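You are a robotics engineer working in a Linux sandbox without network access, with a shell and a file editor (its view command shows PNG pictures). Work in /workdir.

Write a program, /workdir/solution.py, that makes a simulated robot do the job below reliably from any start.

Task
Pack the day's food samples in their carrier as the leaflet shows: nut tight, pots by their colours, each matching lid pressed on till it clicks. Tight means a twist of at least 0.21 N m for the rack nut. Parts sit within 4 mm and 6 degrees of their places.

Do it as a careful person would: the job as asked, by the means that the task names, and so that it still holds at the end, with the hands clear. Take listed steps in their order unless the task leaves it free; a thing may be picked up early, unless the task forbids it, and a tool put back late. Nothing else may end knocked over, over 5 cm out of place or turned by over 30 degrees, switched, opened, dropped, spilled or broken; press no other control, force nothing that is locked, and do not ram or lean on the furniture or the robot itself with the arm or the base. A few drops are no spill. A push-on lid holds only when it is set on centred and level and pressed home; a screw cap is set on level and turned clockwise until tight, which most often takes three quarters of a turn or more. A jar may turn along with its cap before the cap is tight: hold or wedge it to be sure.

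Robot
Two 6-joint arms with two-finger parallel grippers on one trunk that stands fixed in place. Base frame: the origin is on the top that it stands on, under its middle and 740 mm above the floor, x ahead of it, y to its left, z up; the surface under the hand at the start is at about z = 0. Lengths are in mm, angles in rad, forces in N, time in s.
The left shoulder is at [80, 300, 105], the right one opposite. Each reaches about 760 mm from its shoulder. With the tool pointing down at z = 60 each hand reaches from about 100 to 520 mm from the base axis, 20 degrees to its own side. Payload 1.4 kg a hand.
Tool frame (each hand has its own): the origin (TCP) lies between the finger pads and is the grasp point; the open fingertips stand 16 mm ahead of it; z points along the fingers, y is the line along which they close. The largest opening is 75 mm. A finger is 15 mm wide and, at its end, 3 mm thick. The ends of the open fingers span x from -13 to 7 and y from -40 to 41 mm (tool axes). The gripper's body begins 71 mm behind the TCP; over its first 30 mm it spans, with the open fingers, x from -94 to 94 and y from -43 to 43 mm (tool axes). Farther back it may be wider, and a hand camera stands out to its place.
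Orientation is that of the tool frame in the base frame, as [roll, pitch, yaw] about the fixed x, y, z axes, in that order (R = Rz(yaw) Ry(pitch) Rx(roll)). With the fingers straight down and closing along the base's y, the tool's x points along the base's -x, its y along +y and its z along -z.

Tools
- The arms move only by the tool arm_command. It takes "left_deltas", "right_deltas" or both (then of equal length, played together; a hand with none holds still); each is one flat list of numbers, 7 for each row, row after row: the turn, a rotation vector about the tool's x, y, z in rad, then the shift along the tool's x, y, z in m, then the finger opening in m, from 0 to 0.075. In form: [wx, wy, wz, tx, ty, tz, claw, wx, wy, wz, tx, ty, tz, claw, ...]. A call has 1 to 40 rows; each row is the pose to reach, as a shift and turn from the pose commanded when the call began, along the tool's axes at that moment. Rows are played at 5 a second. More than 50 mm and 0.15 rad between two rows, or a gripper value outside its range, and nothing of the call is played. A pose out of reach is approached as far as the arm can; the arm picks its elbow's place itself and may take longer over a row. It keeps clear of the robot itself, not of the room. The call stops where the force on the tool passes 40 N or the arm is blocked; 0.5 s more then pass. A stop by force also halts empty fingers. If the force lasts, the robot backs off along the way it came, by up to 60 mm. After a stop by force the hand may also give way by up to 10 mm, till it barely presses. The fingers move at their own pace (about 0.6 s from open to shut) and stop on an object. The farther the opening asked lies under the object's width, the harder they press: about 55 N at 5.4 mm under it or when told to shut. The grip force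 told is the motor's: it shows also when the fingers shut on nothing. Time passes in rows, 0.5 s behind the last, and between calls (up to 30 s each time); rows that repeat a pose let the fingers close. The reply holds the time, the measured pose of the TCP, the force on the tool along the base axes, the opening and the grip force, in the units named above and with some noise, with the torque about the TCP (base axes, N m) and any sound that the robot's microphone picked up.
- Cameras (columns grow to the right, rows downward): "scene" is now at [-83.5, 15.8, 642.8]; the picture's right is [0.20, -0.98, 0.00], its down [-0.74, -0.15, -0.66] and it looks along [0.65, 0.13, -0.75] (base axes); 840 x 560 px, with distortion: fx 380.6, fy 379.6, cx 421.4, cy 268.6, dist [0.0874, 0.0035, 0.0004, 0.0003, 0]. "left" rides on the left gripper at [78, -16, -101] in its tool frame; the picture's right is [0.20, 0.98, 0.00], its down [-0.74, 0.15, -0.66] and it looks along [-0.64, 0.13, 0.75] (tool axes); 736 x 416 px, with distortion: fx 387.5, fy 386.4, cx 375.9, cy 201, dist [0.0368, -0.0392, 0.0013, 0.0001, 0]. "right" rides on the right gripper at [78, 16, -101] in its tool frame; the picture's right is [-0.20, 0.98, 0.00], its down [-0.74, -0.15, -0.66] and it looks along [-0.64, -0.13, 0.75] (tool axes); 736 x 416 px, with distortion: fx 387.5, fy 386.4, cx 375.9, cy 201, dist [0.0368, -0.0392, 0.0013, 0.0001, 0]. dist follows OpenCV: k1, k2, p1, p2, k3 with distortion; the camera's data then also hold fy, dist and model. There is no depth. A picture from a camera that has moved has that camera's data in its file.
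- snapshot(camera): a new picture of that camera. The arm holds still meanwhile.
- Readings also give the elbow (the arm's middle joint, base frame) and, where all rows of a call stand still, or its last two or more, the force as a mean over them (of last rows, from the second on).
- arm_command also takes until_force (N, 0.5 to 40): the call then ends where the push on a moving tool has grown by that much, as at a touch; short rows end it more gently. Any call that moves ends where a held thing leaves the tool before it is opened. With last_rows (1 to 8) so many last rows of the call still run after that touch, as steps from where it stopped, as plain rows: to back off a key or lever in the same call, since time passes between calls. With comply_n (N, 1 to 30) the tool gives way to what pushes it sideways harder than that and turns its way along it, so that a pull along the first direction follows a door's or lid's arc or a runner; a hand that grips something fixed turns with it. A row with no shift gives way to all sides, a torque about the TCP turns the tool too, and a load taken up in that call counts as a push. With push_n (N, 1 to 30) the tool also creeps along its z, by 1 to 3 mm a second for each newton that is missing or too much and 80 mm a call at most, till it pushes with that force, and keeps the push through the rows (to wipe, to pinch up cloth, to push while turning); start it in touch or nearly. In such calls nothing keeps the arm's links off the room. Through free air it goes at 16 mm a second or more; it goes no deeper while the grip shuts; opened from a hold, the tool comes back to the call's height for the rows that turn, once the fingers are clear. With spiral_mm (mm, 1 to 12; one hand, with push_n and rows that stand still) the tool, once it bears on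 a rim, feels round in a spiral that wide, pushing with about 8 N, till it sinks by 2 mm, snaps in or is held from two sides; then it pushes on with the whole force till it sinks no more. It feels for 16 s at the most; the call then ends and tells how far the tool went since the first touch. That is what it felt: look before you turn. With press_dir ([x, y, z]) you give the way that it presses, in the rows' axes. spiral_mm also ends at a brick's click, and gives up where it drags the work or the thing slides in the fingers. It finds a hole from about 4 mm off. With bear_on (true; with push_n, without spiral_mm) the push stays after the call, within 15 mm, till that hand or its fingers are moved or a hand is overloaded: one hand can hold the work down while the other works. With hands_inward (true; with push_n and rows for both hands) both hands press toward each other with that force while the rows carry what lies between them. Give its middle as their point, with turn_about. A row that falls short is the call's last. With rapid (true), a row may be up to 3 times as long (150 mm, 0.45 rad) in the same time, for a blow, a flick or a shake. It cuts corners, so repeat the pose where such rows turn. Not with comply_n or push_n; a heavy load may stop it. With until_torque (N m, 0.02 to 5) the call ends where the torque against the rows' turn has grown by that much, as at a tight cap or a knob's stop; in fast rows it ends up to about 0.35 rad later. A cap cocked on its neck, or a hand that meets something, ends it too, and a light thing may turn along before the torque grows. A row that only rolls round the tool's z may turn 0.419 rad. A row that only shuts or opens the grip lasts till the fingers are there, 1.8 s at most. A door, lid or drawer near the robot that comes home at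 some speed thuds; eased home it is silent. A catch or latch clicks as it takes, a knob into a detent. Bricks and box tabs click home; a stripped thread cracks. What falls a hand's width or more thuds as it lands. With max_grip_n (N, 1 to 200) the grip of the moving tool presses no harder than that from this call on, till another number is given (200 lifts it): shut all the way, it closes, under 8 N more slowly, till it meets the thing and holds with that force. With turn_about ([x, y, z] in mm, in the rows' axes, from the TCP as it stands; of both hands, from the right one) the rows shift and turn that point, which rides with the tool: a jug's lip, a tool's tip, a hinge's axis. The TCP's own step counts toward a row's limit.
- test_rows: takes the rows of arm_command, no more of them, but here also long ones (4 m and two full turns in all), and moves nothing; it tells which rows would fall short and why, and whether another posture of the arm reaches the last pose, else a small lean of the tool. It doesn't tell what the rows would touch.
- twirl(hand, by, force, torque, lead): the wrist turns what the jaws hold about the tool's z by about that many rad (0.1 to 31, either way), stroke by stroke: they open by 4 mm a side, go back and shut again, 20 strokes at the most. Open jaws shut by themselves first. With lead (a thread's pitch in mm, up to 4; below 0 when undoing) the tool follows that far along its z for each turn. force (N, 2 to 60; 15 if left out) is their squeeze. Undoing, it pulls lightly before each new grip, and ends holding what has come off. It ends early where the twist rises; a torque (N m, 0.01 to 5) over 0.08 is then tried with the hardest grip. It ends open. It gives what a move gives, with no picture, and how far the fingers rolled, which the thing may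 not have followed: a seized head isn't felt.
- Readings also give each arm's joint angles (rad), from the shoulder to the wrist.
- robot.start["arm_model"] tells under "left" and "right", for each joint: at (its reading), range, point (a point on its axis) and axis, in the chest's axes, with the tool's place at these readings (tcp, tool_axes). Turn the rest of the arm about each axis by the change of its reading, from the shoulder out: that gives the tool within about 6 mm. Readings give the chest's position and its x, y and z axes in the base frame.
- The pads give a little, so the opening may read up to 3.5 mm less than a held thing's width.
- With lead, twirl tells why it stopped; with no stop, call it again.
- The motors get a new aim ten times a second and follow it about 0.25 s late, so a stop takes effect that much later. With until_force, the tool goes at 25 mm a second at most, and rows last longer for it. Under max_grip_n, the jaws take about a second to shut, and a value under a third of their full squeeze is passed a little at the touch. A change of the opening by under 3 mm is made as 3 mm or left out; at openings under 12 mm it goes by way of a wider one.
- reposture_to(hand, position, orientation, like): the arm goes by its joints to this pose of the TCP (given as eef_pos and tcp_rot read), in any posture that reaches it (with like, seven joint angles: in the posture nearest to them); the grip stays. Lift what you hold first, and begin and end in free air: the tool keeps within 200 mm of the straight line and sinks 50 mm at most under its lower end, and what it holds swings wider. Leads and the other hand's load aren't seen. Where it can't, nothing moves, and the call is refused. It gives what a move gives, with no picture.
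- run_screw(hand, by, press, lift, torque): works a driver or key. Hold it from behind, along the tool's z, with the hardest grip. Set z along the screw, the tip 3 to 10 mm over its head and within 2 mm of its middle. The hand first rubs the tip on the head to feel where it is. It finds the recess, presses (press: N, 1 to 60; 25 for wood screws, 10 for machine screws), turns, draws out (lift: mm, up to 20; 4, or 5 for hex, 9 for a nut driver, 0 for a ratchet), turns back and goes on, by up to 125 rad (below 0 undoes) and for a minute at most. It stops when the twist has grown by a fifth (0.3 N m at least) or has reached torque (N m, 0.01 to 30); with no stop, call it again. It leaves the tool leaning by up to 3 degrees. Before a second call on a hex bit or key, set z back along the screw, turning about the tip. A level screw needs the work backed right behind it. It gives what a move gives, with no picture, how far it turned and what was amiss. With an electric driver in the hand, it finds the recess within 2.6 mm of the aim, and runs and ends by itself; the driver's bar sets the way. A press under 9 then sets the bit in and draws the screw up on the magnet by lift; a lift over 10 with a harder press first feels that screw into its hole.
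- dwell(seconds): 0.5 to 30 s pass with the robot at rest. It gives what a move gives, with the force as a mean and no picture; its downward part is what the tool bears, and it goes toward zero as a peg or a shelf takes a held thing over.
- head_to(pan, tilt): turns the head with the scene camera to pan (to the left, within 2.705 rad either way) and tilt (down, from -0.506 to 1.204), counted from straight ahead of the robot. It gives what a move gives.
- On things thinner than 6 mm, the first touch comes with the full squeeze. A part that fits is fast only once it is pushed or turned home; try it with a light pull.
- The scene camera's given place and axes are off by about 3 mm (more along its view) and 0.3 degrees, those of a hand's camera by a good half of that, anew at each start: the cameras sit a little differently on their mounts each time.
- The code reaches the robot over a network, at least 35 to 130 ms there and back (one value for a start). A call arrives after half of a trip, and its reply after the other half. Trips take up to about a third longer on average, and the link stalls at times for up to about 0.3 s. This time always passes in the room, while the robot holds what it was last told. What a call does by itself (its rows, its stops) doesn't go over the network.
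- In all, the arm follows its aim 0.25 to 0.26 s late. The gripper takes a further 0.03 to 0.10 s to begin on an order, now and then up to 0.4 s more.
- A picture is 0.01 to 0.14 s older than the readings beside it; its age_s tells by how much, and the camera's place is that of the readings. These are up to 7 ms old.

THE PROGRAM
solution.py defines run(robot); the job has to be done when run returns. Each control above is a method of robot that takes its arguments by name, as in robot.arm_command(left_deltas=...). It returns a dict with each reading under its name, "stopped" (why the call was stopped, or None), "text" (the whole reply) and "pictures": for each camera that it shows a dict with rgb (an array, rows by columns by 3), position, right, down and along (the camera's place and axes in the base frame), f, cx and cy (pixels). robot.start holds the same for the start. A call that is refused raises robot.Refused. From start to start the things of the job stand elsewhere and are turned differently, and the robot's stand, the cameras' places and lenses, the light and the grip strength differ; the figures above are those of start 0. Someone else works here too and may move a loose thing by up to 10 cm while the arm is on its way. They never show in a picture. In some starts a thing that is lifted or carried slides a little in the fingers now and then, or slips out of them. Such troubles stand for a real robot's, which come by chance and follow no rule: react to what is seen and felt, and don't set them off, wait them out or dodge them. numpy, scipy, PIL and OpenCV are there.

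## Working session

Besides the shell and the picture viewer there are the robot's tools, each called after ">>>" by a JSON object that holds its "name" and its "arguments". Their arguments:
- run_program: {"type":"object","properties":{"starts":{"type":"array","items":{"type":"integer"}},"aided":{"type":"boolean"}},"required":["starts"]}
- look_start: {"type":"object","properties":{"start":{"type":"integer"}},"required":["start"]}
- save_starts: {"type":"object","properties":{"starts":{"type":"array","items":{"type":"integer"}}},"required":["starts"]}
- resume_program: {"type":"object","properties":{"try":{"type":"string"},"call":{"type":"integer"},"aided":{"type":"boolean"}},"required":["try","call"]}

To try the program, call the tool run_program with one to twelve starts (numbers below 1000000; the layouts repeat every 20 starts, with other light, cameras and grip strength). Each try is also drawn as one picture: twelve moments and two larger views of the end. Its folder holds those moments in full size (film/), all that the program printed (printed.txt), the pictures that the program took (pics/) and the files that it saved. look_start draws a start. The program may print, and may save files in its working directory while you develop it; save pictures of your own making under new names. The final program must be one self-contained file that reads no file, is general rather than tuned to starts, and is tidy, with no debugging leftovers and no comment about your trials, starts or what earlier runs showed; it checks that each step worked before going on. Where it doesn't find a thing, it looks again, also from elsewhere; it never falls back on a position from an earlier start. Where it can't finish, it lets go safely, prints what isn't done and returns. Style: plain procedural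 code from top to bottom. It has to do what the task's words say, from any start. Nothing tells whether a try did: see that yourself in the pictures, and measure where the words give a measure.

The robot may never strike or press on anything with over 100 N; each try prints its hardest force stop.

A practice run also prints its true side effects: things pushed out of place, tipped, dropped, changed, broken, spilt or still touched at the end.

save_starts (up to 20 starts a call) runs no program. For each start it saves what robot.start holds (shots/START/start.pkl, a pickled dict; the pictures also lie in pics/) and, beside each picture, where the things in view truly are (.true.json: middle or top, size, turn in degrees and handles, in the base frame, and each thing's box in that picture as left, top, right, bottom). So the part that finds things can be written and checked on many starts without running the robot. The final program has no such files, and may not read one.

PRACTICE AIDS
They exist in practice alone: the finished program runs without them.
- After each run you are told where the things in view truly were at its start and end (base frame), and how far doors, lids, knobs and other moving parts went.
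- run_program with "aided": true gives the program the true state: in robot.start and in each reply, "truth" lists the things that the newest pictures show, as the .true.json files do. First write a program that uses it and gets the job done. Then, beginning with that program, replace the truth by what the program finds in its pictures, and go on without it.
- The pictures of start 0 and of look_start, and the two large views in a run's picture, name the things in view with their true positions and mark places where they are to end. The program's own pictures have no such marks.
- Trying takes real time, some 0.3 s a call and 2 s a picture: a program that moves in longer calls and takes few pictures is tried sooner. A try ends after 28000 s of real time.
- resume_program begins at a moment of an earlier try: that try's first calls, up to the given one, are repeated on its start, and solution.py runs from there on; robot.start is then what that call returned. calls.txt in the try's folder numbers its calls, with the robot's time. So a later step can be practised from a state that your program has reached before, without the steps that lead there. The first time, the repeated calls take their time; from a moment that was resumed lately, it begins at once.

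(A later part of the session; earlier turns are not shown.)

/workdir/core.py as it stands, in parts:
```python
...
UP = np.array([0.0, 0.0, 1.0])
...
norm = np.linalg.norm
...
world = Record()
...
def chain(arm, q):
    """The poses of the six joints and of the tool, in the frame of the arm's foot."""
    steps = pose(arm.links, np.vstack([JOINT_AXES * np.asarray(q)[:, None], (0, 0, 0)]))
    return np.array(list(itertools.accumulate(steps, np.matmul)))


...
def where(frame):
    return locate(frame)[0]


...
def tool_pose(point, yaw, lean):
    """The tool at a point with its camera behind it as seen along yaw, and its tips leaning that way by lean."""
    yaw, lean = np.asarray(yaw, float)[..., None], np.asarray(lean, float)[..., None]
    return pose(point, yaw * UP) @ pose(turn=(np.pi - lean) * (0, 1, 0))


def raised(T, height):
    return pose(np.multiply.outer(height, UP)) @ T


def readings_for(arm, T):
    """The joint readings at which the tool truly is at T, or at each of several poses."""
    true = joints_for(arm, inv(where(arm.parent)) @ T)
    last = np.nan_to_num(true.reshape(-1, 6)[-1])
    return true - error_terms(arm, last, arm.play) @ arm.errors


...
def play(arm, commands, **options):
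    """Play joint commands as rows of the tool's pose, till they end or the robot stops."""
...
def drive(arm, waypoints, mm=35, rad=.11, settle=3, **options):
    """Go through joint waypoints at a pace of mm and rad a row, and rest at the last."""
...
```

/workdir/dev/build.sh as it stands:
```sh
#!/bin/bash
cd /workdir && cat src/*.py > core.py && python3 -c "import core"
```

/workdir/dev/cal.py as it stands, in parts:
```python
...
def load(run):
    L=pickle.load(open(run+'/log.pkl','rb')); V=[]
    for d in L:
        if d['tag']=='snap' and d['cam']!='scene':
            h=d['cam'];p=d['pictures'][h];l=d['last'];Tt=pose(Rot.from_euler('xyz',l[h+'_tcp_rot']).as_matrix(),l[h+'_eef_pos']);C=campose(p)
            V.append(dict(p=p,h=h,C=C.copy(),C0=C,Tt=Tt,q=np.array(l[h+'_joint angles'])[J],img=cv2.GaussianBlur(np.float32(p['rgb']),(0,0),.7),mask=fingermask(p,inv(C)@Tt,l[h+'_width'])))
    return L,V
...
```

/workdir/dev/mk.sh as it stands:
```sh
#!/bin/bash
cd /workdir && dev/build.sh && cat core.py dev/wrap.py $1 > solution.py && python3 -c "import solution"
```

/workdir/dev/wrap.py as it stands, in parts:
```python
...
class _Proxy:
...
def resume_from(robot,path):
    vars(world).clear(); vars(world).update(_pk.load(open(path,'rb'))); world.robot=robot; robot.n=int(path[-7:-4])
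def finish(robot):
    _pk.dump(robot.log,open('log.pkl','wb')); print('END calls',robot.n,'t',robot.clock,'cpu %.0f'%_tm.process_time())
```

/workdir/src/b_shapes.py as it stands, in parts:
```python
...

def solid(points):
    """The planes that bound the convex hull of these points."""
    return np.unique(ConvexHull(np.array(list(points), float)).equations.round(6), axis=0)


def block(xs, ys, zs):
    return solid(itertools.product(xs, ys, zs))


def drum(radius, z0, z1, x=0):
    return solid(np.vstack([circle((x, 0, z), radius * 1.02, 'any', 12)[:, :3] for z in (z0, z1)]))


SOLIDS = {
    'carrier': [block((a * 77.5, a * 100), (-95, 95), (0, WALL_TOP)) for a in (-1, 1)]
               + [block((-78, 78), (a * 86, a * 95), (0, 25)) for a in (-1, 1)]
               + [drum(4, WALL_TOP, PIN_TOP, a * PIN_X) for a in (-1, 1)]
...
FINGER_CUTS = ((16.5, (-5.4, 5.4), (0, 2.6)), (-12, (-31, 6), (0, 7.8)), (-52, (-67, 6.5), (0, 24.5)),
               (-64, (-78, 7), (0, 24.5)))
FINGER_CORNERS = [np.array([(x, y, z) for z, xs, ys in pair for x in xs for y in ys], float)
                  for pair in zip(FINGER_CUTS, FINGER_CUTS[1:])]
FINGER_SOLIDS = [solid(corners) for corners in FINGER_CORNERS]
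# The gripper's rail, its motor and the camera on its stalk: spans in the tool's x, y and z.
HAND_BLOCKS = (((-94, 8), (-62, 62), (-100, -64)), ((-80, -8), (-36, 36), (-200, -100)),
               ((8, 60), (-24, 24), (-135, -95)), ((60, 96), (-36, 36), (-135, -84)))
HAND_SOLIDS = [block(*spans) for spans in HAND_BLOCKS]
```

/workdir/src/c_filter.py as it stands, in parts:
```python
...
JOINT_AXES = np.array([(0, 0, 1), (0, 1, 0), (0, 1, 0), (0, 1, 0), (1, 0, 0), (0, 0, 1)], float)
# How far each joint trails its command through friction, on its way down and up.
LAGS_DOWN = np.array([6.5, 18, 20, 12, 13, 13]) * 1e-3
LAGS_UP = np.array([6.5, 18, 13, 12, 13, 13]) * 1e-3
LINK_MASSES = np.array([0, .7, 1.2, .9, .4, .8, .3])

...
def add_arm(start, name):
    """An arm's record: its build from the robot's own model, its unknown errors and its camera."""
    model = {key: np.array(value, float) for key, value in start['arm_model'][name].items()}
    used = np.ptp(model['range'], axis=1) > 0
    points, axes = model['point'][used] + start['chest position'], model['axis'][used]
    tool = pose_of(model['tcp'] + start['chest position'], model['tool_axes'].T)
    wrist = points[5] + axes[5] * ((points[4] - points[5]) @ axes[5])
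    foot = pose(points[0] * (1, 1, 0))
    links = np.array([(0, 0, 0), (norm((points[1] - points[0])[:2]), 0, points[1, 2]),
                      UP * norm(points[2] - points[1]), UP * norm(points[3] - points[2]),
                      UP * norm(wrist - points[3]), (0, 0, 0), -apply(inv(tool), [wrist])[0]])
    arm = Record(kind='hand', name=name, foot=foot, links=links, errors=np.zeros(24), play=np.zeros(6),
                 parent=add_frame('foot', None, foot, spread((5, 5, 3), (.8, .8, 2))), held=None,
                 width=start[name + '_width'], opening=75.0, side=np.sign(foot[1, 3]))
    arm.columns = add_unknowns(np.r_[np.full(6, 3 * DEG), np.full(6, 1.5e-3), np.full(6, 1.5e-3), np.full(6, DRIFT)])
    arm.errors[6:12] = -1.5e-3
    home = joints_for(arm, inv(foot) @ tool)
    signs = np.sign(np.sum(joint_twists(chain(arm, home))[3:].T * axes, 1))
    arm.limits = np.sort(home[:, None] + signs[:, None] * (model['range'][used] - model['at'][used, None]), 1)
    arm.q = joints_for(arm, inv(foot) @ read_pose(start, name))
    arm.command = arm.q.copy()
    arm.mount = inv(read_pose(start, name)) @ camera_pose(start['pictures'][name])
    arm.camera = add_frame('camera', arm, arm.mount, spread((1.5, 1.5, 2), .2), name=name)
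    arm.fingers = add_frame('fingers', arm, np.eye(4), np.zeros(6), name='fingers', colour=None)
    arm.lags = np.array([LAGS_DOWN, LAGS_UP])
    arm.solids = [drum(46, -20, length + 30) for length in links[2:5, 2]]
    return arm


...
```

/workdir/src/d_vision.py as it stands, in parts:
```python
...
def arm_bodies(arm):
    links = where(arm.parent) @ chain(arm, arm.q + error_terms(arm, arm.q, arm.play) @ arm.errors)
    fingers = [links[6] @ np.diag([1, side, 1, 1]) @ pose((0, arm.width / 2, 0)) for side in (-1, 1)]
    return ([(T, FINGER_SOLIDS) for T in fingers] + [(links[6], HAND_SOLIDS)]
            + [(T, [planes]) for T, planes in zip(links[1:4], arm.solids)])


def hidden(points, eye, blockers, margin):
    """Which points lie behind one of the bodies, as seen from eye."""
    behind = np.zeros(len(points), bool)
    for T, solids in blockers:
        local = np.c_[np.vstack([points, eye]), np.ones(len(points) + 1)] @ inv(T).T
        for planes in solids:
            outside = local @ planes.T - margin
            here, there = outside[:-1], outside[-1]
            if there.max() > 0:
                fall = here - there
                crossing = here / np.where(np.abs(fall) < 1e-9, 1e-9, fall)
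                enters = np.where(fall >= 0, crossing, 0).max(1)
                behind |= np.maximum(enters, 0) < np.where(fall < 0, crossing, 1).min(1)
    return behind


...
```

View /workdir/start0/pics/000_scene.png

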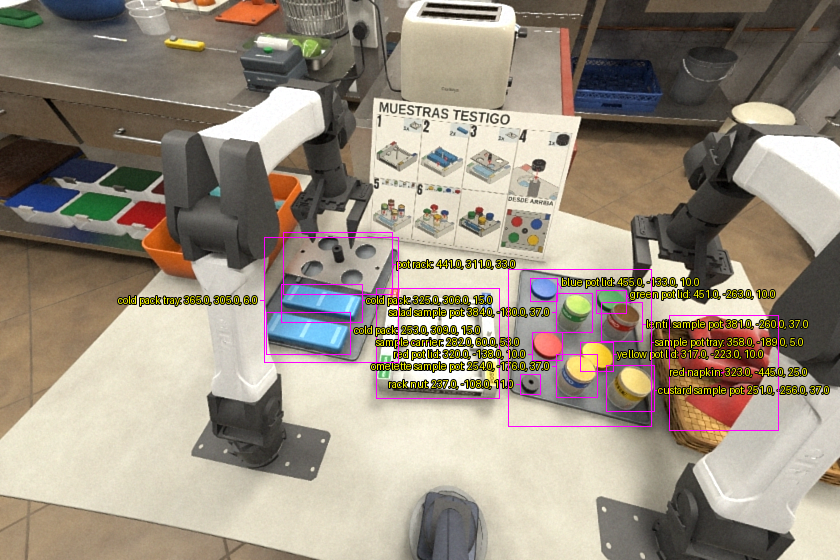

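```bash
cd /workdir && ls runs/007_start0 runs/007_start0/pics | head -80; cat runs/008_start0/printed.txt | head -90; cat dev/t5.py; cat dev/mont.py dev/zoom.py
```

```text
runs/007_start0:
calls.txt
film
film.png
log.pkl
look_005.pkl
look_007.pkl
look_009.pkl
look_011.pkl
look_013.pkl
look_015.pkl
look_017.pkl
look_019.pkl
look_022.pkl
look_024.pkl
look_026.pkl
look_028.pkl
look_030.pkl
look_032.pkl
look_034.pkl
pics
printed.txt
solution.py
state_035.pkl

runs/007_start0/pics:
000_left.json
000_left.png
000_right.json
000_right.png
000_scene.json
000_scene.png
006_scene.json
006_scene.png
009_left.json
009_left.png
011_left.json
011_left.png
014_left.json
014_left.png
017_left.json
017_left.png
019_left.json
019_left.png
022_left.json
022_left.png
024_left.json
024_left.png
029_right.json
029_right.png
031_right.json
031_right.png
034_right.json
034_right.png
036_right.json
036_right.png
039_right.json
039_right.png
042_right.json
042_right.png
044_right.json
044_right.png
2 0.8 1 [ 1.3 -1.4  2.3 -0.9  0.3  1.3]
2 0.8 1 [ 1.1  0.4 -1.   0.6  0.8 -0.9]
2 0.8 -1 [-1.8 -0.7  1.6 -1.8 -0.2 -0.8]
2 0.8 -1 [-0.1 -0.8  2.  -1.3 -0.  -0.1]
2 1 1 [-0.5  0.6 -0.5  0.9  0.4  1.5]
2 1 1 [-1.1  0.3 -2.6  4.4 -1.9 -0.2]
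2 1 -1 [ 0.7 -0.2 16.1 -1.9  1.  -0.5]
2 1 -1 [-0.1  0.7 -0.4  1.7  0.1 -0.2]
2 1.1 1 [ 0.1 -0.4  1.   0.4  0.3  1.1]
2 1.1 1 [ 0.4 -0.7  1.1 -0.5  0.5  2.3]
2 1.1 -1 [ 1.3  0.6 -0.5  0.9  0.3  1.2]
2 1.1 -1 [ 0.2  0.  -0.2  5.1  0.8  2. ]
2 1.2 1 [-0.1  1.  12.8  1.2 -0.   3.6]
2 1.2 1 [-0.4 -2.   3.9 -2.1  1.1  0.6]
2 1.2 -1 [ 2.6  1.2 -1.3  6.9  2.3  3.4]
2 1.2 -1 [-0.1 -2.5  5.   2.5 -0.8  3.7]
2 1.3 1 [ 2.   5.1 -2.3  6.1  1.5  3.8]
2 1.3 1 [2.  5.2 3.7 3.  0.7 3.7]
2 1.3 -1 [ 1.9 -1.2  5.6 -1.6  2.4  5.7]
2 1.3 -1 [ 0.4  1.5 -0.4  2.8  0.4  5.2]
2 1.45 1 [3.1 3.6 1.9 3.4 0.3 7.8]
2 1.45 1 [ 1.7  3.1 -0.1  5.8  2.1  7.4]
2 1.45 -1 [-0.1  3.4  1.9  3.7  1.   1.7]
2 1.45 -1 [ 0.7  0.9 -1.1  5.1  0.9  2.6]
2 1.6 1 [ 0.8  4.9 -2.7  5.5  3.1  7.5]
2 1.6 1 [ 2.3  9.8 -1.6  9.5  3.  10. ]
2 1.6 -1 [-0.3  0.6 12.9  4.3  2.3  6.4]
2 1.6 -1 [-1.2 -1.4 12.4  1.  -0.1  5.6]
2 1.8 1 [ 0.  15.6  1.8 10.3  3.5  8.5]
2 1.8 1 [ 2.  10.6  5.6  9.5  4.9  8.6]
2 1.8 -1 [ 0.1 -0.3 17.2  1.9  2.3  7.8]
2 1.8 -1 [1.8 5.3 4.1 7.4 2.4 7.5]
2 2.1 1 [ 1.  15.2 19.   5.5  4.5 12.4]
2 2.1 1 [ 2.9 18.1  9.8 14.8  5.6 12.5]
2 2.1 -1 [-0.4  3.9 25.6  5.2  4.9 10.4]
2 2.1 -1 [ 0.2  4.2 16.4  9.2  4.7  6.9]
5 0.8 1 [-0.4  4.5 -2.5  4.1 -1.7 -0.5]
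5 0.8 1 [-0.1  1.  -2.1  1.1 -0.  -0.1]
5 0.8 -1 [ 0.9 -1.6  3.9 -2.4  1.2  0.9]
5 0.8 -1 [ 1.9  1.6 15.1  1.2  0.4  1.7]
5 1 1 [ 1.3  0.7  0.6  6.8 -0.6 -0.7]
5 1 1 [ 0.2  2.4 -4.8  9.3  0.8  2.1]
5 1 -1 [ 1.6  3.4 11.4  3.2  1.4  1.4]
5 1 -1 [-1.6 -2.7 13.9 -2.3  0.2  3.3]
5 1.1 1 [-0.   7.  -6.  17.  -1.   4.7]
5 1.1 1 [ 0.2 13.3 -2.5 13.1  0.2  4.9]
5 1.1 -1 [ 0.   2.1 18.9  0.  -0.3  2.8]
5 1.1 -1 [ 1.4 -5.3 24.5 -3.3  1.5  3.2]
5 1.2 1 [ 0.1  6.6 -6.3 10.6  1.   2. ]
5 1.2 1 [-0.8  8.2 -3.  10.8 -0.7  2. ]
5 1.2 -1 [ 2.5  1.5 13.5  0.8  1.9  5.2]
5 1.2 -1 [ 2.5  0.5 -0.8  3.1  1.3  6.4]
5 1.3 1 [-0.9  6.8 -0.  14.3 -0.2  1.9]
5 1.3 1 [ 1.   3.2  1.3 12.3  1.8  4.7]
5 1.3 -1 [ 0.  -1.9  9.5  2.3  1.4  4.9]
5 1.3 -1 [-0.2 -1.3 24.2 -0.9  0.1  3.5]
5 1.45 1 [ 0.   4.6  2.8  8.5 -0.1  4.8]
5 1.45 1 [ 0.4  0.4 19.   0.3  3.6  9.1]
5 1.45 -1 [1.2 5.9 9.6 8.2 3.8 8.9]
5 1.45 -1 [ 1.9 -3.9 19.2  1.4  2.7  8.6]
5 1.6 1 [ 1.2 14.2 -3.2 13.7  2.2  8.7]
5 1.6 1 [ 2.   5.8 16.5 -0.7  4.9 10.7]
5 1.6 -1 [-0.2 -1.6 32.5 -2.3  3.9  8.4]
5 1.6 -1 [ 0.3 -1.4 18.   2.9  5.7  8. ]
5 1.8 1 [ 0.8  3.9 11.6  4.   5.1 10.4]
5 1.8 1 [-0.4 -5.3 30.2 -6.3  4.1 13.3]
5 1.8 -1 [ 3.5  5.1 10.8  7.5  7.  17.1]
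5 1.8 -1 [ 5.  20.5 -9.5 18.1  8.8 14.4]
5 2.1 1 [-2.5 22.4  9.7 17.3  7.3  8.7]
5 2.1 1 [-0.1 11.3 22.1  6.9  8.5  6.6]
5 2.1 -1 [ 7.2 22.5 -1.3 24.7 11.  19.6]
5 2.1 -1 [ 5.2 26.8 -3.9 20.2  8.5 14.3]
END calls 108 t 216.3 cpu 1
import sys; sys.path.insert(0,'dev')
from t1 import *
vars(world).update(pickle.load(open('runs/007_start0/state_035.pkl','rb')))
arm=world.right;L=pickle.load(open(sys.argv[1]+'/log.pkl','rb'));C=chain(arm,arm.command)[6]
m=pickle.load(open('shots/0/start.pkl','rb'))['arm_model']['right'];J6=[0,1,3,4,5,6]
home=joints_for(arm,inv(arm.foot)@pose_of(np.array(m['tcp'])+[-.1,.2,105],np.array(m['tool_axes']).T));sg=np.sign(np.sum(joint_twists(chain(arm,home))[3:].T*np.array(m['axis'])[J6],1))
last=None
for n,name,k,r in L:
    rows=np.reshape(k['right_deltas'],(-1,7));c1=joints_for(arm,C@pose(rows[-2,3:6]*1e3,rows[-2,:3]));C=C@pose(rows[-1,3:6]*1e3,rows[-1,:3]);c=joints_for(arm,C)
    q=joints_for(arm,inv(arm.foot)@read_pose(r,'right'));j=home+sg*(np.array(r['right_joint angles'])-m['at'])[J6]
    if last is not None: print(n,len(rows),'pose-joint',((q-j)*1e3).round(1),'push',((c1-last)*1e3).round(),'moved',((j-last)*1e3).round(),'left',((c-j)*1e3).round())
    last=j
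import sys,glob
from PIL import Image, ImageDraw
def mont(files,out,cols=3,scale=0.75):
    ims=[Image.open(f).convert('RGB') for f in files]
    w=int(736*scale);h=int(416*scale)
    W=Image.new('RGB',(w*cols,h*((len(ims)+cols-1)//cols)))
    for k,(im,f) in enumerate(zip(ims,files)):
        im=im.resize((w,h),Image.LANCZOS); ImageDraw.Draw(im).text((3,3),f.split('/')[-1],fill=(255,0,255)); W.paste(im,((k%cols)*w,(k//cols)*h))
    W.save(out)
if __name__=='__main__':
    mont(sys.argv[4:],sys.argv[1],int(sys.argv[2]),float(sys.argv[3]))
import sys
from PIL import Image, ImageDraw
def zoom(f,box,s,grid=20):
    im=Image.open(f).convert('RGB') if isinstance(f,str) else Image.fromarray(f)
    im=im.crop(box).resize((int((box[2]-box[0])*s),int((box[3]-box[1])*s)),Image.BICUBIC)
    d=ImageDraw.Draw(im)
    if grid:
        for x in range((box[0]//grid+1)*grid,box[2],grid):
            X=(x+0.5-box[0])*s; d.line([X,0,X,6],fill=(255,0,255)); d.text((X+1,6),str(x),fill=(255,0,255))
        for y in range((box[1]//grid+1)*grid,box[3],grid):
            Y=(y+0.5-box[1])*s; d.line([0,Y,6,Y],fill=(255,0,255)); d.text((7,Y-5),str(y),fill=(255,0,255))
    return im
def stack(ims,out,cols=1):
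    w=max(i.width for i in ims);h=max(i.height for i in ims)
    W=Image.new('RGB',(w*cols,h*((len(ims)+cols-1)//cols)))
    for k,i in enumerate(ims): W.paste(i,((k%cols)*w,(k//cols)*h))
    W.save(out)
```

```bash
cd /workdir && cat > dev/x3.py <<'E'
def run(robot):
    robot=_Proxy(robot)
    try:
        resume_from(robot,'/workdir/runs/007_start0/state_035.pkl')
        arm=world.right;C=where(world.carrier)[:3,3]
        d=C-arm.foot[:3,3];az=np.arctan2(d[1],d[0])
        T0=tool_pose(C+UP*135,az,.35)
        q=readings_for(arm,T0);drive(arm,[q]);print(q)
        ax=np.array([[np.cos(az),np.sin(az),0],[-np.sin(az),np.cos(az),0],UP])
        def rep(tag,ref): 
            e=arm.foot@chain(arm,arm.q)[6];r=arm.foot@chain(arm,ref)[6]
            print(tag,'q-ref',((arm.q-ref)*1e3).round(1),'q-cmd',((arm.q-arm.command)*1e3).round(1),'xyz',(ax@(e-r)[:3,3]).round(1))
        # staircases of single joints
        for j in (0,1,2,3):
            base=arm.q.copy()+(arm.lags[1]-arm.lags[0])/2;ref=arm.q.copy()
            for s in list(range(8,45,4))+list(range(20,-25,-4)):
                c=base.copy();c[j]+=s*1e-3*(.6 if j==0 else 1)*(-1 if j==1 else 1);play(arm,[c]*2);rep('j%d %d'%(j,s),ref)
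            drive(arm,[q])
        # repeated descents
        for k in range(8):
            up=readings_for(arm,raised(T0,25))+np.array([.02,0,0,0,.03,.03])
            drive(arm,[up],settle=1)
            drive(arm,[readings_for(arm,raised(T0,12)),q],mm=4,rad=.012,settle=2);rep('desc',q)
        _pk.dump(robot.log,open('log.pkl','wb'))
    except Exception: _tb.print_exc(file=__import__('sys').stdout)
    finish(robot)
E
dev/mk.sh dev/x3.py; python3 - <<'E'
import json
t=json.load(open('/workdir/shots/0/pics/000_scene.true.json'))
print(t.keys())
for x in t['things']: print({k:v for k,v in x.items() if k!='box'})
E
```

```text
dict_keys(['time_s', 'things'])
{'name': 'sample carrier', 'centre': [282.0, 60.0, 53.0], 'size': [200.0, 190.0, 105.0], 'yaw': -82.0, 'tilt': 0, 'foot_top_z': [0.0, 105.0]}
{'name': 'cold pack', 'centre': [253.0, 309.0, 15.0], 'size': [152.0, 50.0, 22.0], 'yaw': -92.0, 'tilt': 0, 'foot_top_z': [4.0, 26.0]}
{'name': 'cold pack', 'centre': [325.0, 306.0, 15.0], 'size': [152.0, 50.0, 22.0], 'yaw': -92.0, 'tilt': 0, 'foot_top_z': [4.0, 26.0]}
{'name': 'pot rack', 'centre': [441.0, 311.0, 33.0], 'size': [200.0, 135.0, 41.0], 'yaw': 85.0, 'tilt': 0, 'foot_top_z': [12.0, 53.0]}
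{'name': 'lentil sample pot', 'centre': [381.0, -260.0, 37.0], 'size': [45.0, 45.0, 66.0], 'yaw': -92.0, 'tilt': 0, 'foot_top_z': [4.0, 70.0]}
{'name': 'omelette sample pot', 'centre': [254.0, -176.0, 37.0], 'size': [45.0, 45.0, 66.0], 'yaw': -92.0, 'tilt': 0, 'foot_top_z': [4.0, 70.0]}
{'name': 'salad sample pot', 'centre': [384.0, -180.0, 37.0], 'size': [45.0, 45.0, 66.0], 'yaw': -92.0, 'tilt': 0, 'foot_top_z': [4.0, 70.0]}
{'name': 'custard sample pot', 'centre': [251.0, -256.0, 37.0], 'size': [45.0, 45.0, 66.0], 'yaw': -92.0, 'tilt': 0, 'foot_top_z': [4.0, 70.0]}
{'name': 'rack nut', 'centre': [237.0, -108.0, 11.0], 'size': [28.0, 27.0, 14.0], 'yaw': -100.0, 'tilt': 0, 'foot_top_z': [4.0, 18.0]}
{'name': 'red pot lid', 'centre': [320.0, -138.0, 10.0], 'size': [51.0, 51.0, 12.0], 'yaw': -92.0, 'tilt': 0, 'foot_top_z': [4.0, 16.0]}
{'name': 'blue pot lid', 'centre': [455.0, -133.0, 10.0], 'size': [51.0, 51.0, 12.0], 'yaw': -92.0, 'tilt': 0, 'foot_top_z': [4.0, 16.0]}
{'name': 'green pot lid', 'centre': [451.0, -263.0, 10.0], 'size': [51.0, 51.0, 12.0], 'yaw': -92.0, 'tilt': 0, 'foot_top_z': [4.0, 16.0]}
{'name': 'yellow pot lid', 'centre': [317.0, -223.0, 10.0], 'size': [51.0, 51.0, 12.0], 'yaw': -92.0, 'tilt': 0, 'foot_top_z': [4.0, 16.0]}
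{'name': 'cold pack tray', 'centre': [365.0, 305.0, 6.0], 'size': [220.0, 290.0, 12.0], 'yaw': -92.0, 'tilt': 0, 'foot_top_z': [0.0, 12.0]}
{'name': 'sample pot tray', 'centre': [358.0, -189.0, 5.0], 'size': [220.0, 290.0, 10.0], 'yaw': -92.0, 'tilt': 0, 'foot_top_z': [0.0, 10.0]}
{'name': 'red napkin', 'centre': [323.0, -445.0, 25.0], 'corners': [[419.0, -407.0, 53.0], [270.0, -353.0, 6.0], [226.0, -447.0, 6.0], [350.0, -537.0, 49.0]], 'top_z': 58.0, 'own_corners': [[270.0, -353.0, 6.0], [270.0, -498.0, 7.0], [350.0, -537.0, 49.0], [384.0, -357.0, 6.0]], 'lies_open': 0.35}
```

>>> {"name": "resume_program", "arguments": {"try": "007_start0", "call": 35, "aided": true}}

```text
start 0: the program ran to its end; ended at 235 s after 109 calls; force stops 0; side effects: none; picture: runs/009_start0/film.png
truly, at the start (base frame, mm): sample carrier middle [282.0, 60.0, 53.0], turned -82.0 degrees; cold pack middle [253.0, 309.0, 15.0], turned -92.0 degrees; cold pack middle [325.0, 306.0, 15.0], turned -92.0 degrees; pot rack middle [441.0, 311.0, 33.0], turned 85.0 degrees; lentil sample pot middle [381.0, -260.0, 37.0], turned -92.0 degrees; omelette sample pot middle [254.0, -176.0, 37.0], turned -92.0 degrees; salad sample pot middle [384.0, -180.0, 37.0], turned -92.0 degrees; custard sample pot middle [251.0, -256.0, 37.0], turned -92.0 degrees; rack nut middle [237.0, -108.0, 11.0], turned -100.0 degrees; red pot lid middle [320.0, -138.0, 10.0], turned -92.0 degrees; blue pot lid middle [455.0, -133.0, 10.0], turned -92.0 degrees; green pot lid middle [451.0, -263.0, 10.0], turned -92.0 degrees; yellow pot lid middle [317.0, -223.0, 10.0], turned -92.0 degrees; cold pack tray middle [365.0, 305.0, 6.0], turned -92.0 degrees; sample pot tray middle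 [358.0, -189.0, 5.0], turned -92.0 degrees; red napkin middle [323.0, -445.0, 25.0], its own corners [[270.0, -353.0, 6.0], [270.0, -498.0, 7.0], [350.0, -537.0, 49.0], [384.0, -357.0, 6.0]], 35% lying open
truly, at the end (base frame, mm): sample carrier middle [282.0, 60.0, 53.0], turned -82.0 degrees; cold pack middle [253.0, 309.0, 15.0], turned -92.0 degrees; cold pack middle [325.0, 306.0, 15.0], turned -92.0 degrees; pot rack middle [441.0, 311.0, 33.0], turned 85.0 degrees; lentil sample pot middle [381.0, -260.0, 37.0], turned -92.0 degrees; omelette sample pot middle [254.0, -176.0, 37.0], turned -92.0 degrees; salad sample pot middle [384.0, -180.0, 37.0], turned -92.0 degrees; custard sample pot middle [251.0, -256.0, 37.0], turned -92.0 degrees; rack nut middle [237.0, -108.0, 11.0], turned -100.0 degrees; red pot lid middle [320.0, -138.0, 10.0], turned -92.0 degrees; blue pot lid middle [455.0, -133.0, 10.0], turned -92.0 degrees; green pot lid middle [451.0, -263.0, 10.0], turned -92.0 degrees; yellow pot lid middle [317.0, -223.0, 10.0], turned -92.0 degrees; cold pack tray middle [365.0, 305.0, 6.0], turned -92.0 degrees; teal t-shirt middle [457.0, 559.0, 48.0], its own corners (two of the hem, then the upper outer ends) [[466.0, 465.0, 8.0], [439.0, 569.0, 6.0], [586.0, 478.0, 16.0], [398.0, 490.0, 5.0]], the middle of its top edge [490.0, 669.0, 9.0], 12% lying open; sample pot tray middle [358.0, -189.0, 5.0], turned -92.0 degrees
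 -1.6  2.3 18.2  1.1 -0.7] q-cmd [ -0.4  -1.6   5.8 -13.8   1.1  -0.7] xyz [-5.  -0.2 -0.3]
j3 36 q-ref [ 0.8  1.2 -2.7 27.5  1.6 -0.6] q-cmd [ 0.8  1.2  0.8 -8.5  1.6 -0.6] xyz [-6.1  0.3 -0.2]
j3 40 q-ref [ 0.7  0.1 -0.6 26.5  1.6 -0.7] q-cmd [  0.7   0.1   2.9 -13.5   1.6  -0.7] xyz [-6.3  0.3 -0.3]
j3 44 q-ref [-0.2  0.9 -1.6 30.7  1.4 -2.6] q-cmd [ -0.2   0.9   1.9 -13.3   1.4  -2.6] xyz [-7.1 -0.1 -0.4]
j3 20 q-ref [ 1.  -0.2 -0.2 28.4  1.5 -1.4] q-cmd [ 1.  -0.2  3.3  8.4  1.5 -1.4] xyz [-6.9  0.4 -0.3]
j3 16 q-ref [ 0.8  0.7 -1.7 28.9  1.9  0.3] q-cmd [ 0.8  0.7  1.8 12.9  1.9  0.3] xyz [-6.7  0.3 -0.3]
j3 12 q-ref [-0.4 -0.5 -0.  16.4  0.9 -0.6] q-cmd [-0.4 -0.5  3.5  4.4  0.9 -0.6] xyz [-4.  -0.2 -0.1]
j3 8 q-ref [-0.3 -0.1 -0.6 16.6  0.9 -0.5] q-cmd [-0.3 -0.1  2.9  8.6  0.9 -0.5] xyz [-3.9 -0.1 -0.1]
j3 4 q-ref [-0.3  0.7 -2.1 17.4  0.9 -0.6] q-cmd [-0.3  0.7  1.4 13.4  0.9 -0.6] xyz [-3.8 -0.1 -0. ]
j3 0 q-ref [-1.   0.1 -1.3  6.2  0.6  0.8] q-cmd [-1.   0.1  2.2  6.2  0.6  0.8] xyz [-1.3 -0.4  0.2]
j3 -4 q-ref [-0.5 -0.1 -0.6  5.7  0.2 -0.6] q-cmd [-0.5 -0.1  2.9  9.7  0.2 -0.6] xyz [-1.3 -0.2  0.1]
j3 -8 q-ref [-0.2  0.7 -2.3  6.6  0.3 -0.3] q-cmd [-0.2  0.7  1.2 14.6  0.3 -0.3] xyz [-1.1 -0.1  0.2]
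j3 -12 q-ref [-0.   0.7 -2.2 -3.4 -0.3  0.1] q-cmd [-0.   0.7  1.3  8.6 -0.3  0.1] xyz [ 1.3 -0.   0.4]
j3 -16 q-ref [ 0.1  1.8 -4.3 -2.4 -0.3  0.1] q-cmd [ 0.1  1.8 -0.8 13.6 -0.3  0.1] xyz [1.5 0.  0.5]
j3 -20 q-ref [ 0.1  1.8 -4.3 -2.4 -0.3  0.1] q-cmd [ 0.1  1.8 -0.8 17.6 -0.3  0.1] xyz [1.5 0.  0.5]
j3 -24 q-ref [ -0.6   1.2  -3.5 -14.6  -1.2  -0.3] q-cmd [-0.6  1.2 -0.   9.4 -1.2 -0.3] xyz [ 4.3 -0.3  0.8]
desc q-ref [ 2.3  9.2 -0.8 -0.8  4.2 -4.6] q-cmd [ 2.3  9.2  2.7 -0.8  4.2 -4.6] xyz [ 0.6  0.  -3.4]
desc q-ref [-0.1 13.1 -8.5  4.4 -2.8 -5. ] q-cmd [-0.1 13.1 -5.   4.4 -2.8 -5. ] xyz [ 1.   0.2 -3. ]
desc q-ref [ 0.9 11.7 -3.9  0.8  4.4 -0.1] q-cmd [ 0.9 11.7 -0.4  0.8  4.4 -0.1] xyz [ 0.9 -0.4 -3.6]
desc q-ref [ 0.2 11.  -4.3  0.2  0.4  0.2] q-cmd [ 0.2 11.  -0.8  0.2  0.4  0.2] xyz [ 1.1 -0.  -3.2]
desc q-ref [ -0.2   9.9 -10.1   5.2  -1.1  -4.9] q-cmd [-0.2  9.9 -6.6  5.2 -1.1 -4.9] xyz [ 1.1 -0.2 -1.3]
desc q-ref [-1.1 10.6 -3.2 -0.3 -1.9 -1. ] q-cmd [-1.1 10.6  0.3 -0.3 -1.9 -1. ] xyz [ 1.  -0.2 -3.3]
desc q-ref [ 1.4  7.8  1.5 -2.5  2.5  0.5] q-cmd [ 1.4  7.8  5.  -2.5  2.5  0.5] xyz [ 0.5  0.2 -3.4]
desc q-ref [ 0.2  8.8 -9.   2.1  0.1  0.3] q-cmd [ 0.2  8.8 -5.5  2.1  0.1  0.3] xyz [ 1.5  0.  -1.1]
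END calls 144 t 235.3 cpu 1
```

```bash
cd /workdir && sed -e 's/  */ /g' runs/009_start0/printed.txt | head -75 | cut -c1-120
```

```text
[ 0.97 0.51 0.9 1.47 -0.01 -0.06]
j0 8 q-ref [ 3.1 -1.4 1.7 -0.5 1.8 3. ] q-cmd [-1.7 -1.4 5.2 -0.5 1.8 3. ] xyz [-0.2 1.1 0.1]
j0 12 q-ref [ 4.1 -1.4 1.3 0. 0.5 2.1] q-cmd [-3.1 -1.4 4.8 0. 0.5 2.1] xyz [-0.3 1.7 0.2]
j0 16 q-ref [ 5.6 -0.3 -1.1 1.3 0.9 3.5] q-cmd [-4. -0.3 2.4 1.3 0.9 3.5] xyz [-0. 2.3 0.4]
j0 20 q-ref [ 7.1 -0. -2. 1.9 1.1 4. ] q-cmd [-4.9 -0. 1.5 1.9 1.1 4. ] xyz [0. 3. 0.5]
j0 24 q-ref [ 8. -1.8 0.8 -0.1 0.7 3. ] q-cmd [-6.4 -1.8 4.3 -0.1 0.7 3. ] xyz [-0.1 3.4 0.5]
j0 28 q-ref [ 8.4 -1.6 0.1 0.4 0.8 3.3] q-cmd [-8.4 -1.6 3.6 0.4 0.8 3.3] xyz [-0.1 3.5 0.6]
j0 32 q-ref [12.6 -1.9 0.1 0.7 0.6 2.5] q-cmd [-6.6 -1.9 3.6 0.7 0.6 2.5] xyz [-0.1 5.2 0.7]
j0 36 q-ref [16.2 -2. -0. 1. 0.8 3.2] q-cmd [-5.4 -2. 3.5 1. 0.8 3.2] xyz [-0.1 6.8 0.8]
j0 40 q-ref [16.6 -1.9 -0.2 1. 0.8 3.5] q-cmd [-7.4 -1.9 3.3 1. 0.8 3.5] xyz [-0.1 6.9 0.8]
j0 44 q-ref [19.5 -2.7 0.2 0.4 0.5 2.4] q-cmd [-6.9 -2.7 3.7 0.4 0.5 2.4] xyz [-0. 8.1 1. ]
j0 20 q-ref [15.5 -1. -2.4 1.3 0.7 3.4] q-cmd [ 3.5 -1. 1.1 1.3 0.7 3.4] xyz [0.3 6.5 1. ]
j0 16 q-ref [15.3 -0.7 -2.8 1.4 0.7 3.2] q-cmd [ 5.7 -0.7 0.7 1.4 0.7 3.2] xyz [0.4 6.4 1. ]
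j0 12 q-ref [14.9 -2. -0.7 -0.3 0.5 2.9] q-cmd [ 7.7 -2. 2.8 -0.3 0.5 2.9] xyz [0.3 6.2 1. ]
j0 8 q-ref [11.4 -2.1 -0.1 -0.8 0.7 3.4] q-cmd [ 6.6 -2.1 3.4 -0.8 0.7 3.4] xyz [0.3 4.8 0.9]
j0 4 q-ref [ 7.5 -2.9 1.9 -3.1 0.3 2.5] q-cmd [ 5.1 -2.9 5.4 -3.1 0.3 2.5] xyz [0.4 3.2 0.7]
j0 0 q-ref [ 5.6 -1.4 -1.3 -0.5 1. 4.6] q-cmd [ 5.6 -1.4 2.2 -0.5 1. 4.6] xyz [0.4 2.4 0.9]
j0 -4 q-ref [ 3.4 -0.1 -3.6 0.6 0.7 3.4] q-cmd [ 5.8 -0.1 -0.1 0.6 0.7 3.4] xyz [0.6 1.5 1. ]
j0 -8 q-ref [ 3.1 -0.2 -3.5 0.6 0.6 3.1] q-cmd [ 7.9 -0.2 0. 0.6 0.6 3.1] xyz [0.6 1.3 1. ]
j0 -12 q-ref [-1.5 -2.3 0.6 -2.4 0.9 4.4] q-cmd [ 5.7 -2.3 4.1 -2.4 0.9 4.4] xyz [ 0.4 -0.6 0.8]
j0 -16 q-ref [-3.3 -0.5 -1.8 -0.8 0.7 3.7] q-cmd [ 6.3 -0.5 1.7 -0.8 0.7 3.7] xyz [ 0.5 -1.3 0.7]
j0 -20 q-ref [-5.5 -0.2 -2.6 -0.2 0.7 3.4] q-cmd [ 6.5 -0.2 0.9 -0.2 0.7 3.4] xyz [ 0.5 -2.3 0.8]
j0 -24 q-ref [-9.2 0.3 -4.2 0.8 0.7 3.7] q-cmd [ 5.2 0.3 -0.7 0.8 0.7 3.7] xyz [ 0.5 -3.8 1. ]
j1 8 q-ref [-0.8 0. -0.5 0.5 -1.4 -0.8] q-cmd [-0.8 8. 3. 0.5 -1.4 -0.8] xyz [-0. -0.1 0.1]
j1 12 q-ref [-0.8 0.1 -1. 1. -1.4 -0.8] q-cmd [-0.8 12.1 2.5 1. -1.4 -0.8] xyz [-0. -0.1 0.2]
j1 16 q-ref [-0.3 0. -1.3 1.3 -1.3 -0.3] q-cmd [-0.3 16. 2.2 1.3 -1.3 -0.3] xyz [-0.1 0.1 0.3]
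j1 20 q-ref [-1.6 -2.6 2.9 -2.1 -3.7 -1.5] q-cmd [-1.6 17.4 6.4 -2.1 -3.7 -1.5] xyz [-0.2 -0.1 0.3]
j1 24 q-ref [-1.8 -2.3 2. -1.5 -3.8 -1.7] q-cmd [-1.8 21.7 5.5 -1.5 -3.8 -1.7] xyz [-0.1 -0.2 0.4]
j1 28 q-ref [-2.8 -0.9 -0.5 -0.4 -3.5 -0.7] q-cmd [-2.8 27.1 3. -0.4 -3.5 -0.7] xyz [ 0.1 -0.6 0.5]
j1 32 q-ref [-1.5 -1. -1.1 0.2 -1.7 -1.4] q-cmd [-1.5 31. 2.4 0.2 -1.7 -1.4] xyz [ 0.1 -0.4 0.7]
j1 36 q-ref [ -3.7 -12. -2. 0.3 -4.5 -1.4] q-cmd [-3.7 24. 1.5 0.3 -4.5 -1.4] xyz [-0.1 -0.9 5.3]
j1 40 q-ref [ -1.9 -12.4 -1.8 0.4 -2.5 -1.6] q-cmd [-1.9 27.6 1.7 0.4 -2.5 -1.6] xyz [-0.1 -0.4 5.4]
j1 44 q-ref [ -1.4 -14.1 0.1 -1.9 -2.6 -1.1] q-cmd [-1.4 29.9 3.6 -1.9 -2.6 -1.1] xyz [ 0. -0.2 5.6]
j1 20 q-ref [ -1.9 -12.3 -2.3 0.8 -2.5 -1.6] q-cmd [-1.9 7.7 1.2 0.8 -2.5 -1.6] xyz [-0.1 -0.4 5.5]
j1 16 q-ref [ 0.3 -13.1 -0.7 -0.2 0.2 0.5] q-cmd [ 0.3 2.9 2.8 -0.2 0.2 0.5] xyz [-0.2 0.1 5.4]
j1 12 q-ref [ -1.8 -12.4 -1.8 0.3 -2. 0.4] q-cmd [-1.8 -0.4 1.7 0.3 -2. 0.4] xyz [-0.1 -0.4 5.4]
j1 8 q-ref [ -1.7 -13.9 1. -1.9 -2.6 -1.4] q-cmd [-1.7 -5.9 4.5 -1.9 -2.6 -1.4] xyz [-0.1 -0.3 5.3]
j1 4 q-ref [ -1.6 -14.7 2.5 -2.7 -2.5 -1.3] q-cmd [ -1.6 -10.7 6. -2.7 -2.5 -1.3] xyz [-0.3 -0.3 5.2]
j1 0 q-ref [ -0.6 -11.2 -3.3 1.6 -2.2 -0.4] q-cmd [ -0.6 -11.2 0.2 1.6 -2.2 -0.4] xyz [-0.1 0.1 5.3]
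j1 -4 q-ref [ -1.8 -11.4 -2.6 1.1 -1.9 0.4] q-cmd [ -1.8 -15.4 0.9 1.1 -1.9 0.4] xyz [-0.1 -0.4 5.2]
j1 -8 q-ref [ -0.7 -10.6 -3.5 2.2 -2.1 -0.5] q-cmd [ -0.7 -18.6 0. 2.2 -2.1 -0.5] xyz [-0.1 0. 5.1]
j1 -12 q-ref [-1.3 -2.3 -7. 3.2 -0.4 0.7] q-cmd [ -1.3 -14.3 -3.5 3.2 -0.4 0.7] xyz [ 0.5 -0.5 2.7]
j1 -16 q-ref [ 0.2 -1.3 -8. 4.4 -0.3 0.2] q-cmd [ 0.2 -17.3 -4.5 4.4 -0.3 0.2] xyz [0.5 0.1 2.6]
j1 -20 q-ref [-2. 4.4 -5.6 3.3 -1.1 -0. ] q-cmd [ -2. -15.6 -2.1 3.3 -1.1 -0. ] xyz [ 0.4 -0.7 -0.3]
j1 -24 q-ref [ 0.2 2.8 -2.7 0.8 1.1 0.2] q-cmd [ 0.2 -21.2 0.8 0.8 1.1 0.2] xyz [ 0.4 -0.1 -0.4]
j2 8 q-ref [-0.4 -1.3 2.3 -1.1 -0.1 -0.4] q-cmd [-0.4 -1.3 -2.2 -1.1 -0.1 -0.4] xyz [-0.3 -0.2 -0.1]
j2 12 q-ref [-0.5 -0. 0.3 0.6 0.9 -0.5] q-cmd [-0.5 -0. -8.2 0.6 0.9 -0.5] xyz [-0.2 -0.4 -0.1]
j2 16 q-ref [-1.4 1.6 -1.3 0.6 1.2 0.6] q-cmd [ -1.4 1.6 -13.8 0.6 1.2 0.6] xyz [ 0.1 -0.8 -0.3]
j2 20 q-ref [-0.9 0.6 2.5 -0.2 1. -0.9] q-cmd [ -0.9 0.6 -14. -0.2 1. -0.9] xyz [-0.5 -0.5 -0.9]
j2 24 q-ref [-1.2 2.4 3.8 2.9 0.3 -1.3] q-cmd [ -1.2 2.4 -16.7 2.9 0.3 -1.3] xyz [-1.4 -0.5 -2. ]
j2 28 q-ref [-0.6 -0.8 21.2 -1.4 1. -0.9] q-cmd [-0.6 -0.8 -3.3 -1.4 1. -0.9] xyz [-4.1 -0.3 -5.3]
j2 32 q-ref [ 0. 0.7 19.3 1. 1.3 -0.3] q-cmd [ 0. 0.7 -9.2 1. 1.3 -0.3] xyz [-4.2 -0. -5.4]
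j2 36 q-ref [-0.5 0.7 19.6 0.7 1.2 -0.8] q-cmd [ -0.5 0.7 -12.9 0.7 1.2 -0.8] xyz [-4.2 -0.3 -5.5]
j2 40 q-ref [ 0.6 -1.7 29.7 -2.1 1.3 -1.7] q-cmd [ 0.6 -1.7 -6.8 -2.1 1.3 -1.7] xyz [-5.7 0.2 -7.2]
j2 44 q-ref [ 0.9 -1.6 31.6 -2. 1.5 -1.5] q-cmd [ 0.9 -1.6 -8.9 -2. 1.5 -1.5] xyz [-6.1 0.3 -7.7]
j2 20 q-ref [ 0.6 -0.6 29.7 -1.1 1.9 0.1] q-cmd [ 0.6 -0.6 13.2 -1.1 1.9 0.1] xyz [-5.9 0.2 -7.6]
j2 16 q-ref [ 0.3 0.3 27.8 -0.2 1.8 -0.1] q-cmd [ 0.3 0.3 15.3 -0.2 1.8 -0.1] xyz [-5.7 0.1 -7.5]
j2 12 q-ref [-0.2 0. 22.9 0. 1.4 -0.6] q-cmd [-0.2 0. 14.4 0. 1.4 -0.6] xyz [-4.7 -0.1 -6.1]
j2 8 q-ref [ 0.3 0.9 14.1 -0. 1. 0. ] q-cmd [ 0.3 0.9 9.6 -0. 1. 0. ] xyz [-2.9 0.1 -4.1]
j2 4 q-ref [-0.2 1.1 13.4 0.5 0.9 -0.5] q-cmd [-0.2 1.1 12.9 0.5 0.9 -0.5] xyz [-2.9 -0.1 -4. ]
j2 0 q-ref [-0.4 1.7 1.9 1.4 0.2 -0.5] q-cmd [-0.4 1.7 5.4 1.4 0.2 -0.5] xyz [-0.7 -0.2 -1.2]
j2 -4 q-ref [-0.1 0.7 3.1 0.2 0.2 -0.2] q-cmd [-0.1 0.7 10.6 0.2 0.2 -0.2] xyz [-0.7 -0.1 -1.1]
j2 -8 q-ref [0.5 1.8 0.6 1.6 0.4 0.4] q-cmd [ 0.5 1.8 12.1 1.6 0.4 0.4] xyz [-0.5 0.2 -0.9]
j2 -12 q-ref [-0.6 1.5 -6.4 0.9 -0.4 -0.5] q-cmd [-0.6 1.5 9.1 0.9 -0.4 -0.5] xyz [ 1.1 -0.3 1.1]
j2 -16 q-ref [-0.7 2.3 -8.4 2.1 -0.4 -0.6] q-cmd [-0.7 2.3 11.1 2.1 -0.4 -0.6] xyz [ 1.2 -0.3 1.3]
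j2 -20 q-ref [ 1.5 1.9 -10.7 1.7 2. 1.6] q-cmd [ 1.5 1.9 12.8 1.7 2. 1.6] xyz [1.8 0.3 2.1]
j2 -24 q-ref [ -0.6 1.5 -10.2 1.7 -0.1 1.5] q-cmd [-0.6 1.5 17.3 1.7 -0.1 1.5] xyz [ 1.7 -0.2 2.1]
j3 8 q-ref [-1.5 2.1 -2.9 2.8 0.3 0.5] q-cmd [-1.5 2.1 0.6 -5.2 0.3 0.5] xyz [-0.1 -0.6 -0.1]
j3 12 q-ref [-0.8 1.1 -1.7 5.5 1.1 -0.8] q-cmd [-0.8 1.1 1.8 -6.5 1.1 -0.8] xyz [-1. -0.5 -0.1]
j3 16 q-ref [-1. 2.2 -3.5 8.3 0.2 -1.1] q-cmd [-1. 2.2 -0. -7.7 0.2 -1.1] xyz [-1.3 -0.4 -0.1]
j3 20 q-ref [-1.3 -0.9 1.4 4.5 -0. -1.4] q-cmd [ -1.3 -0.9 4.9 -15.5 -0. -1.4] xyz [-1.4 -0.5 -0.1]
j3 24 q-ref [ 0.1 0.1 -0.6 7.5 1.5 0. ] q-cmd [ 0.1 0.1 2.9 -16.5 1.5 0. ] xyz [-1.7 -0.1 -0. ]
j3 28 q-ref [-0.3 -0.4 0.1 7.2 1.3 -0.5] q-cmd [ -0.3 -0.4 3.6 -20.8 1.3 -0.5] xyz [-1.8 -0.3 0. ]
j3 32 q-ref [-0.4 -1.6 2.3 18.2 1.1 -0.7] q-cmd [ -0.4 -1.6 5.8 -13.8 1.1 -0.7] xyz [-5. -0.2 -0.3]
j3 36 q-ref [ 0.8 1.2 -2.7 27.5 1.6 -0.6] q-cmd [ 0.8 1.2 0.8 -8.5 1.6 -0.6] xyz [-6.1 0.3 -0.2]
```

```bash
cd /workdir
python3 - <<'E'
import re
p='/workdir/src/b_shapes.py';s=open(p).read()
s=s.replace('''def solid(points):
    """The planes that bound the convex hull of these points."""
    return np.unique(ConvexHull(np.array(list(points), float)).equations.round(6), axis=0)
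''','''def solid(points):
    """The convex hull of these points."""
    hull = ConvexHull(np.array(list(points), float))
    return Record(planes=np.unique(hull.equations.round(6), axis=0), corners=hull.points,
                  faces=hull.points[hull.simplices])


def skin(solids):
    """Points all over the surface of solids, some 6 mm apart."""
    points = []
    for face in np.vstack([part.faces for part in solids]):
        n = int(norm(face - np.roll(face, 1, 0), axis=1).max() / 5) + 1
        points.append(np.array([(i, j, n - i - j) for i in range(n + 1) for j in range(n + 1 - i)]) / n @ face)
    points = np.vstack(points)
    return np.vstack([points[np.unique(points // 6, axis=0, return_index=True)[1]]] + [part.corners for part in solids])
''')
s=s.replace('''FINGER_CORNERS = [np.array([(x, y, z) for z, xs, ys in pair for x in xs for y in ys], float)
                  for pair in zip(FINGER_CUTS, FINGER_CUTS[1:])]
FINGER_SOLIDS = [solid(corners) for corners in FINGER_CORNERS]
''','''FINGER_SOLIDS = [solid((x, y, z) for z, xs, ys in pair for x in xs for y in ys)
                 for pair in zip(FINGER_CUTS, FINGER_CUTS[1:])]
''')
s=s.replace('''HAND_SOLIDS = [block(*spans) for spans in HAND_BLOCKS]
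''','''HAND_SOLIDS = [block(*spans) for spans in HAND_BLOCKS]
FINGER_SKIN, HAND_SKIN = skin(FINGER_SOLIDS), skin(HAND_SOLIDS)
''')
open(p,'w').write(s)
p='/workdir/src/d_vision.py';s=open(p).read()
s=s.replace('''        for planes in solids:
            outside = local @ planes.T - margin''','''        for part in solids:
            outside = local @ part.planes.T - margin''')
s=s.replace("[(T, [planes]) for T, planes in zip(links[1:4], arm.solids)]","[(T, [part]) for T, part in zip(links[1:4], arm.solids)]")
open(p,'w').write(s)
p='/workdir/src/c_filter.py';s=open(p).read()
s=s.replace('''# How far each joint trails its command through friction, on its way down and up.
LAGS_DOWN = np.array([6.5, 18, 20, 12, 13, 13]) * 1e-3
LAGS_UP = np.array([6.5, 18, 13, 12, 13, 13]) * 1e-3
''','''# How far each joint trails its command through friction.
LAGS = np.array([6.5, 17, 14, 12, 13, 13]) * 1e-3
''')
s=s.replace("    arm.lags = np.array([LAGS_DOWN, LAGS_UP])\n","    arm.trim, arm.tracked = np.array([0, -6e-3, -2e-3, 0, 0, 0]), False\n")
open(p,'w').write(s)
E
python3 - <<'E'
import json,numpy as np
# how near things stand to tray rims, and the layout's frame
for k in range(20):
    t=json.load(open(f'/workdir/shots/{k}/pics/000_scene.true.json'))['things']
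    tr={x['name']:x for x in t}
    a=tr['sample pot tray'];c,s=np.cos(np.radians(a['yaw'])),np.sin(np.radians(a['yaw']));R=np.array([[c,s],[-s,c]])
    m={}
    for x in t:
        kind='lid' if x['name'].endswith('lid') else 'pot' if x['name'].endswith('sample pot') else 'nut' if x['name']=='rack nut' else None
        if kind:
            d=np.abs(R@(np.array(x['centre'][:2])-a['centre'][:2]));m[kind]=min(m.get(kind,999),round((np.array(a['size'][:2])/2-d).min()))
    print(k,a['centre'],a['size'],a['yaw'],m,'|',tr['cold pack tray']['centre'] if 'cold pack tray' in tr else None,'carrier',tr['sample carrier']['centre'][:2],tr['sample carrier']['yaw'],[ (x['name'],x['centre']) for x in t if not any(w in x['name'] for w in('pot','pack','rack','carrier'))])
E
```

```text
0 [358.0, -189.0, 5.0] [220.0, 290.0, 10.0] -92.0 {'pot': 39, 'nut': 21, 'lid': 39} | [365.0, 305.0, 6.0] carrier [282.0, 60.0] -82.0 [('red napkin', [323.0, -445.0, 25.0])]
1 [305.0, -220.0, 5.0] [220.0, 290.0, 10.0] -88.0 {'pot': 39, 'nut': 46, 'lid': 31} | [283.0, 271.0, 6.0] carrier [279.0, 32.0] -84.0 [('teal t-shirt', [407.0, 509.0, 48.0])]Traceback (most recent call last):
  File "<stdin>", line 6, in <module>
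KeyError: 'sample pot tray'
```

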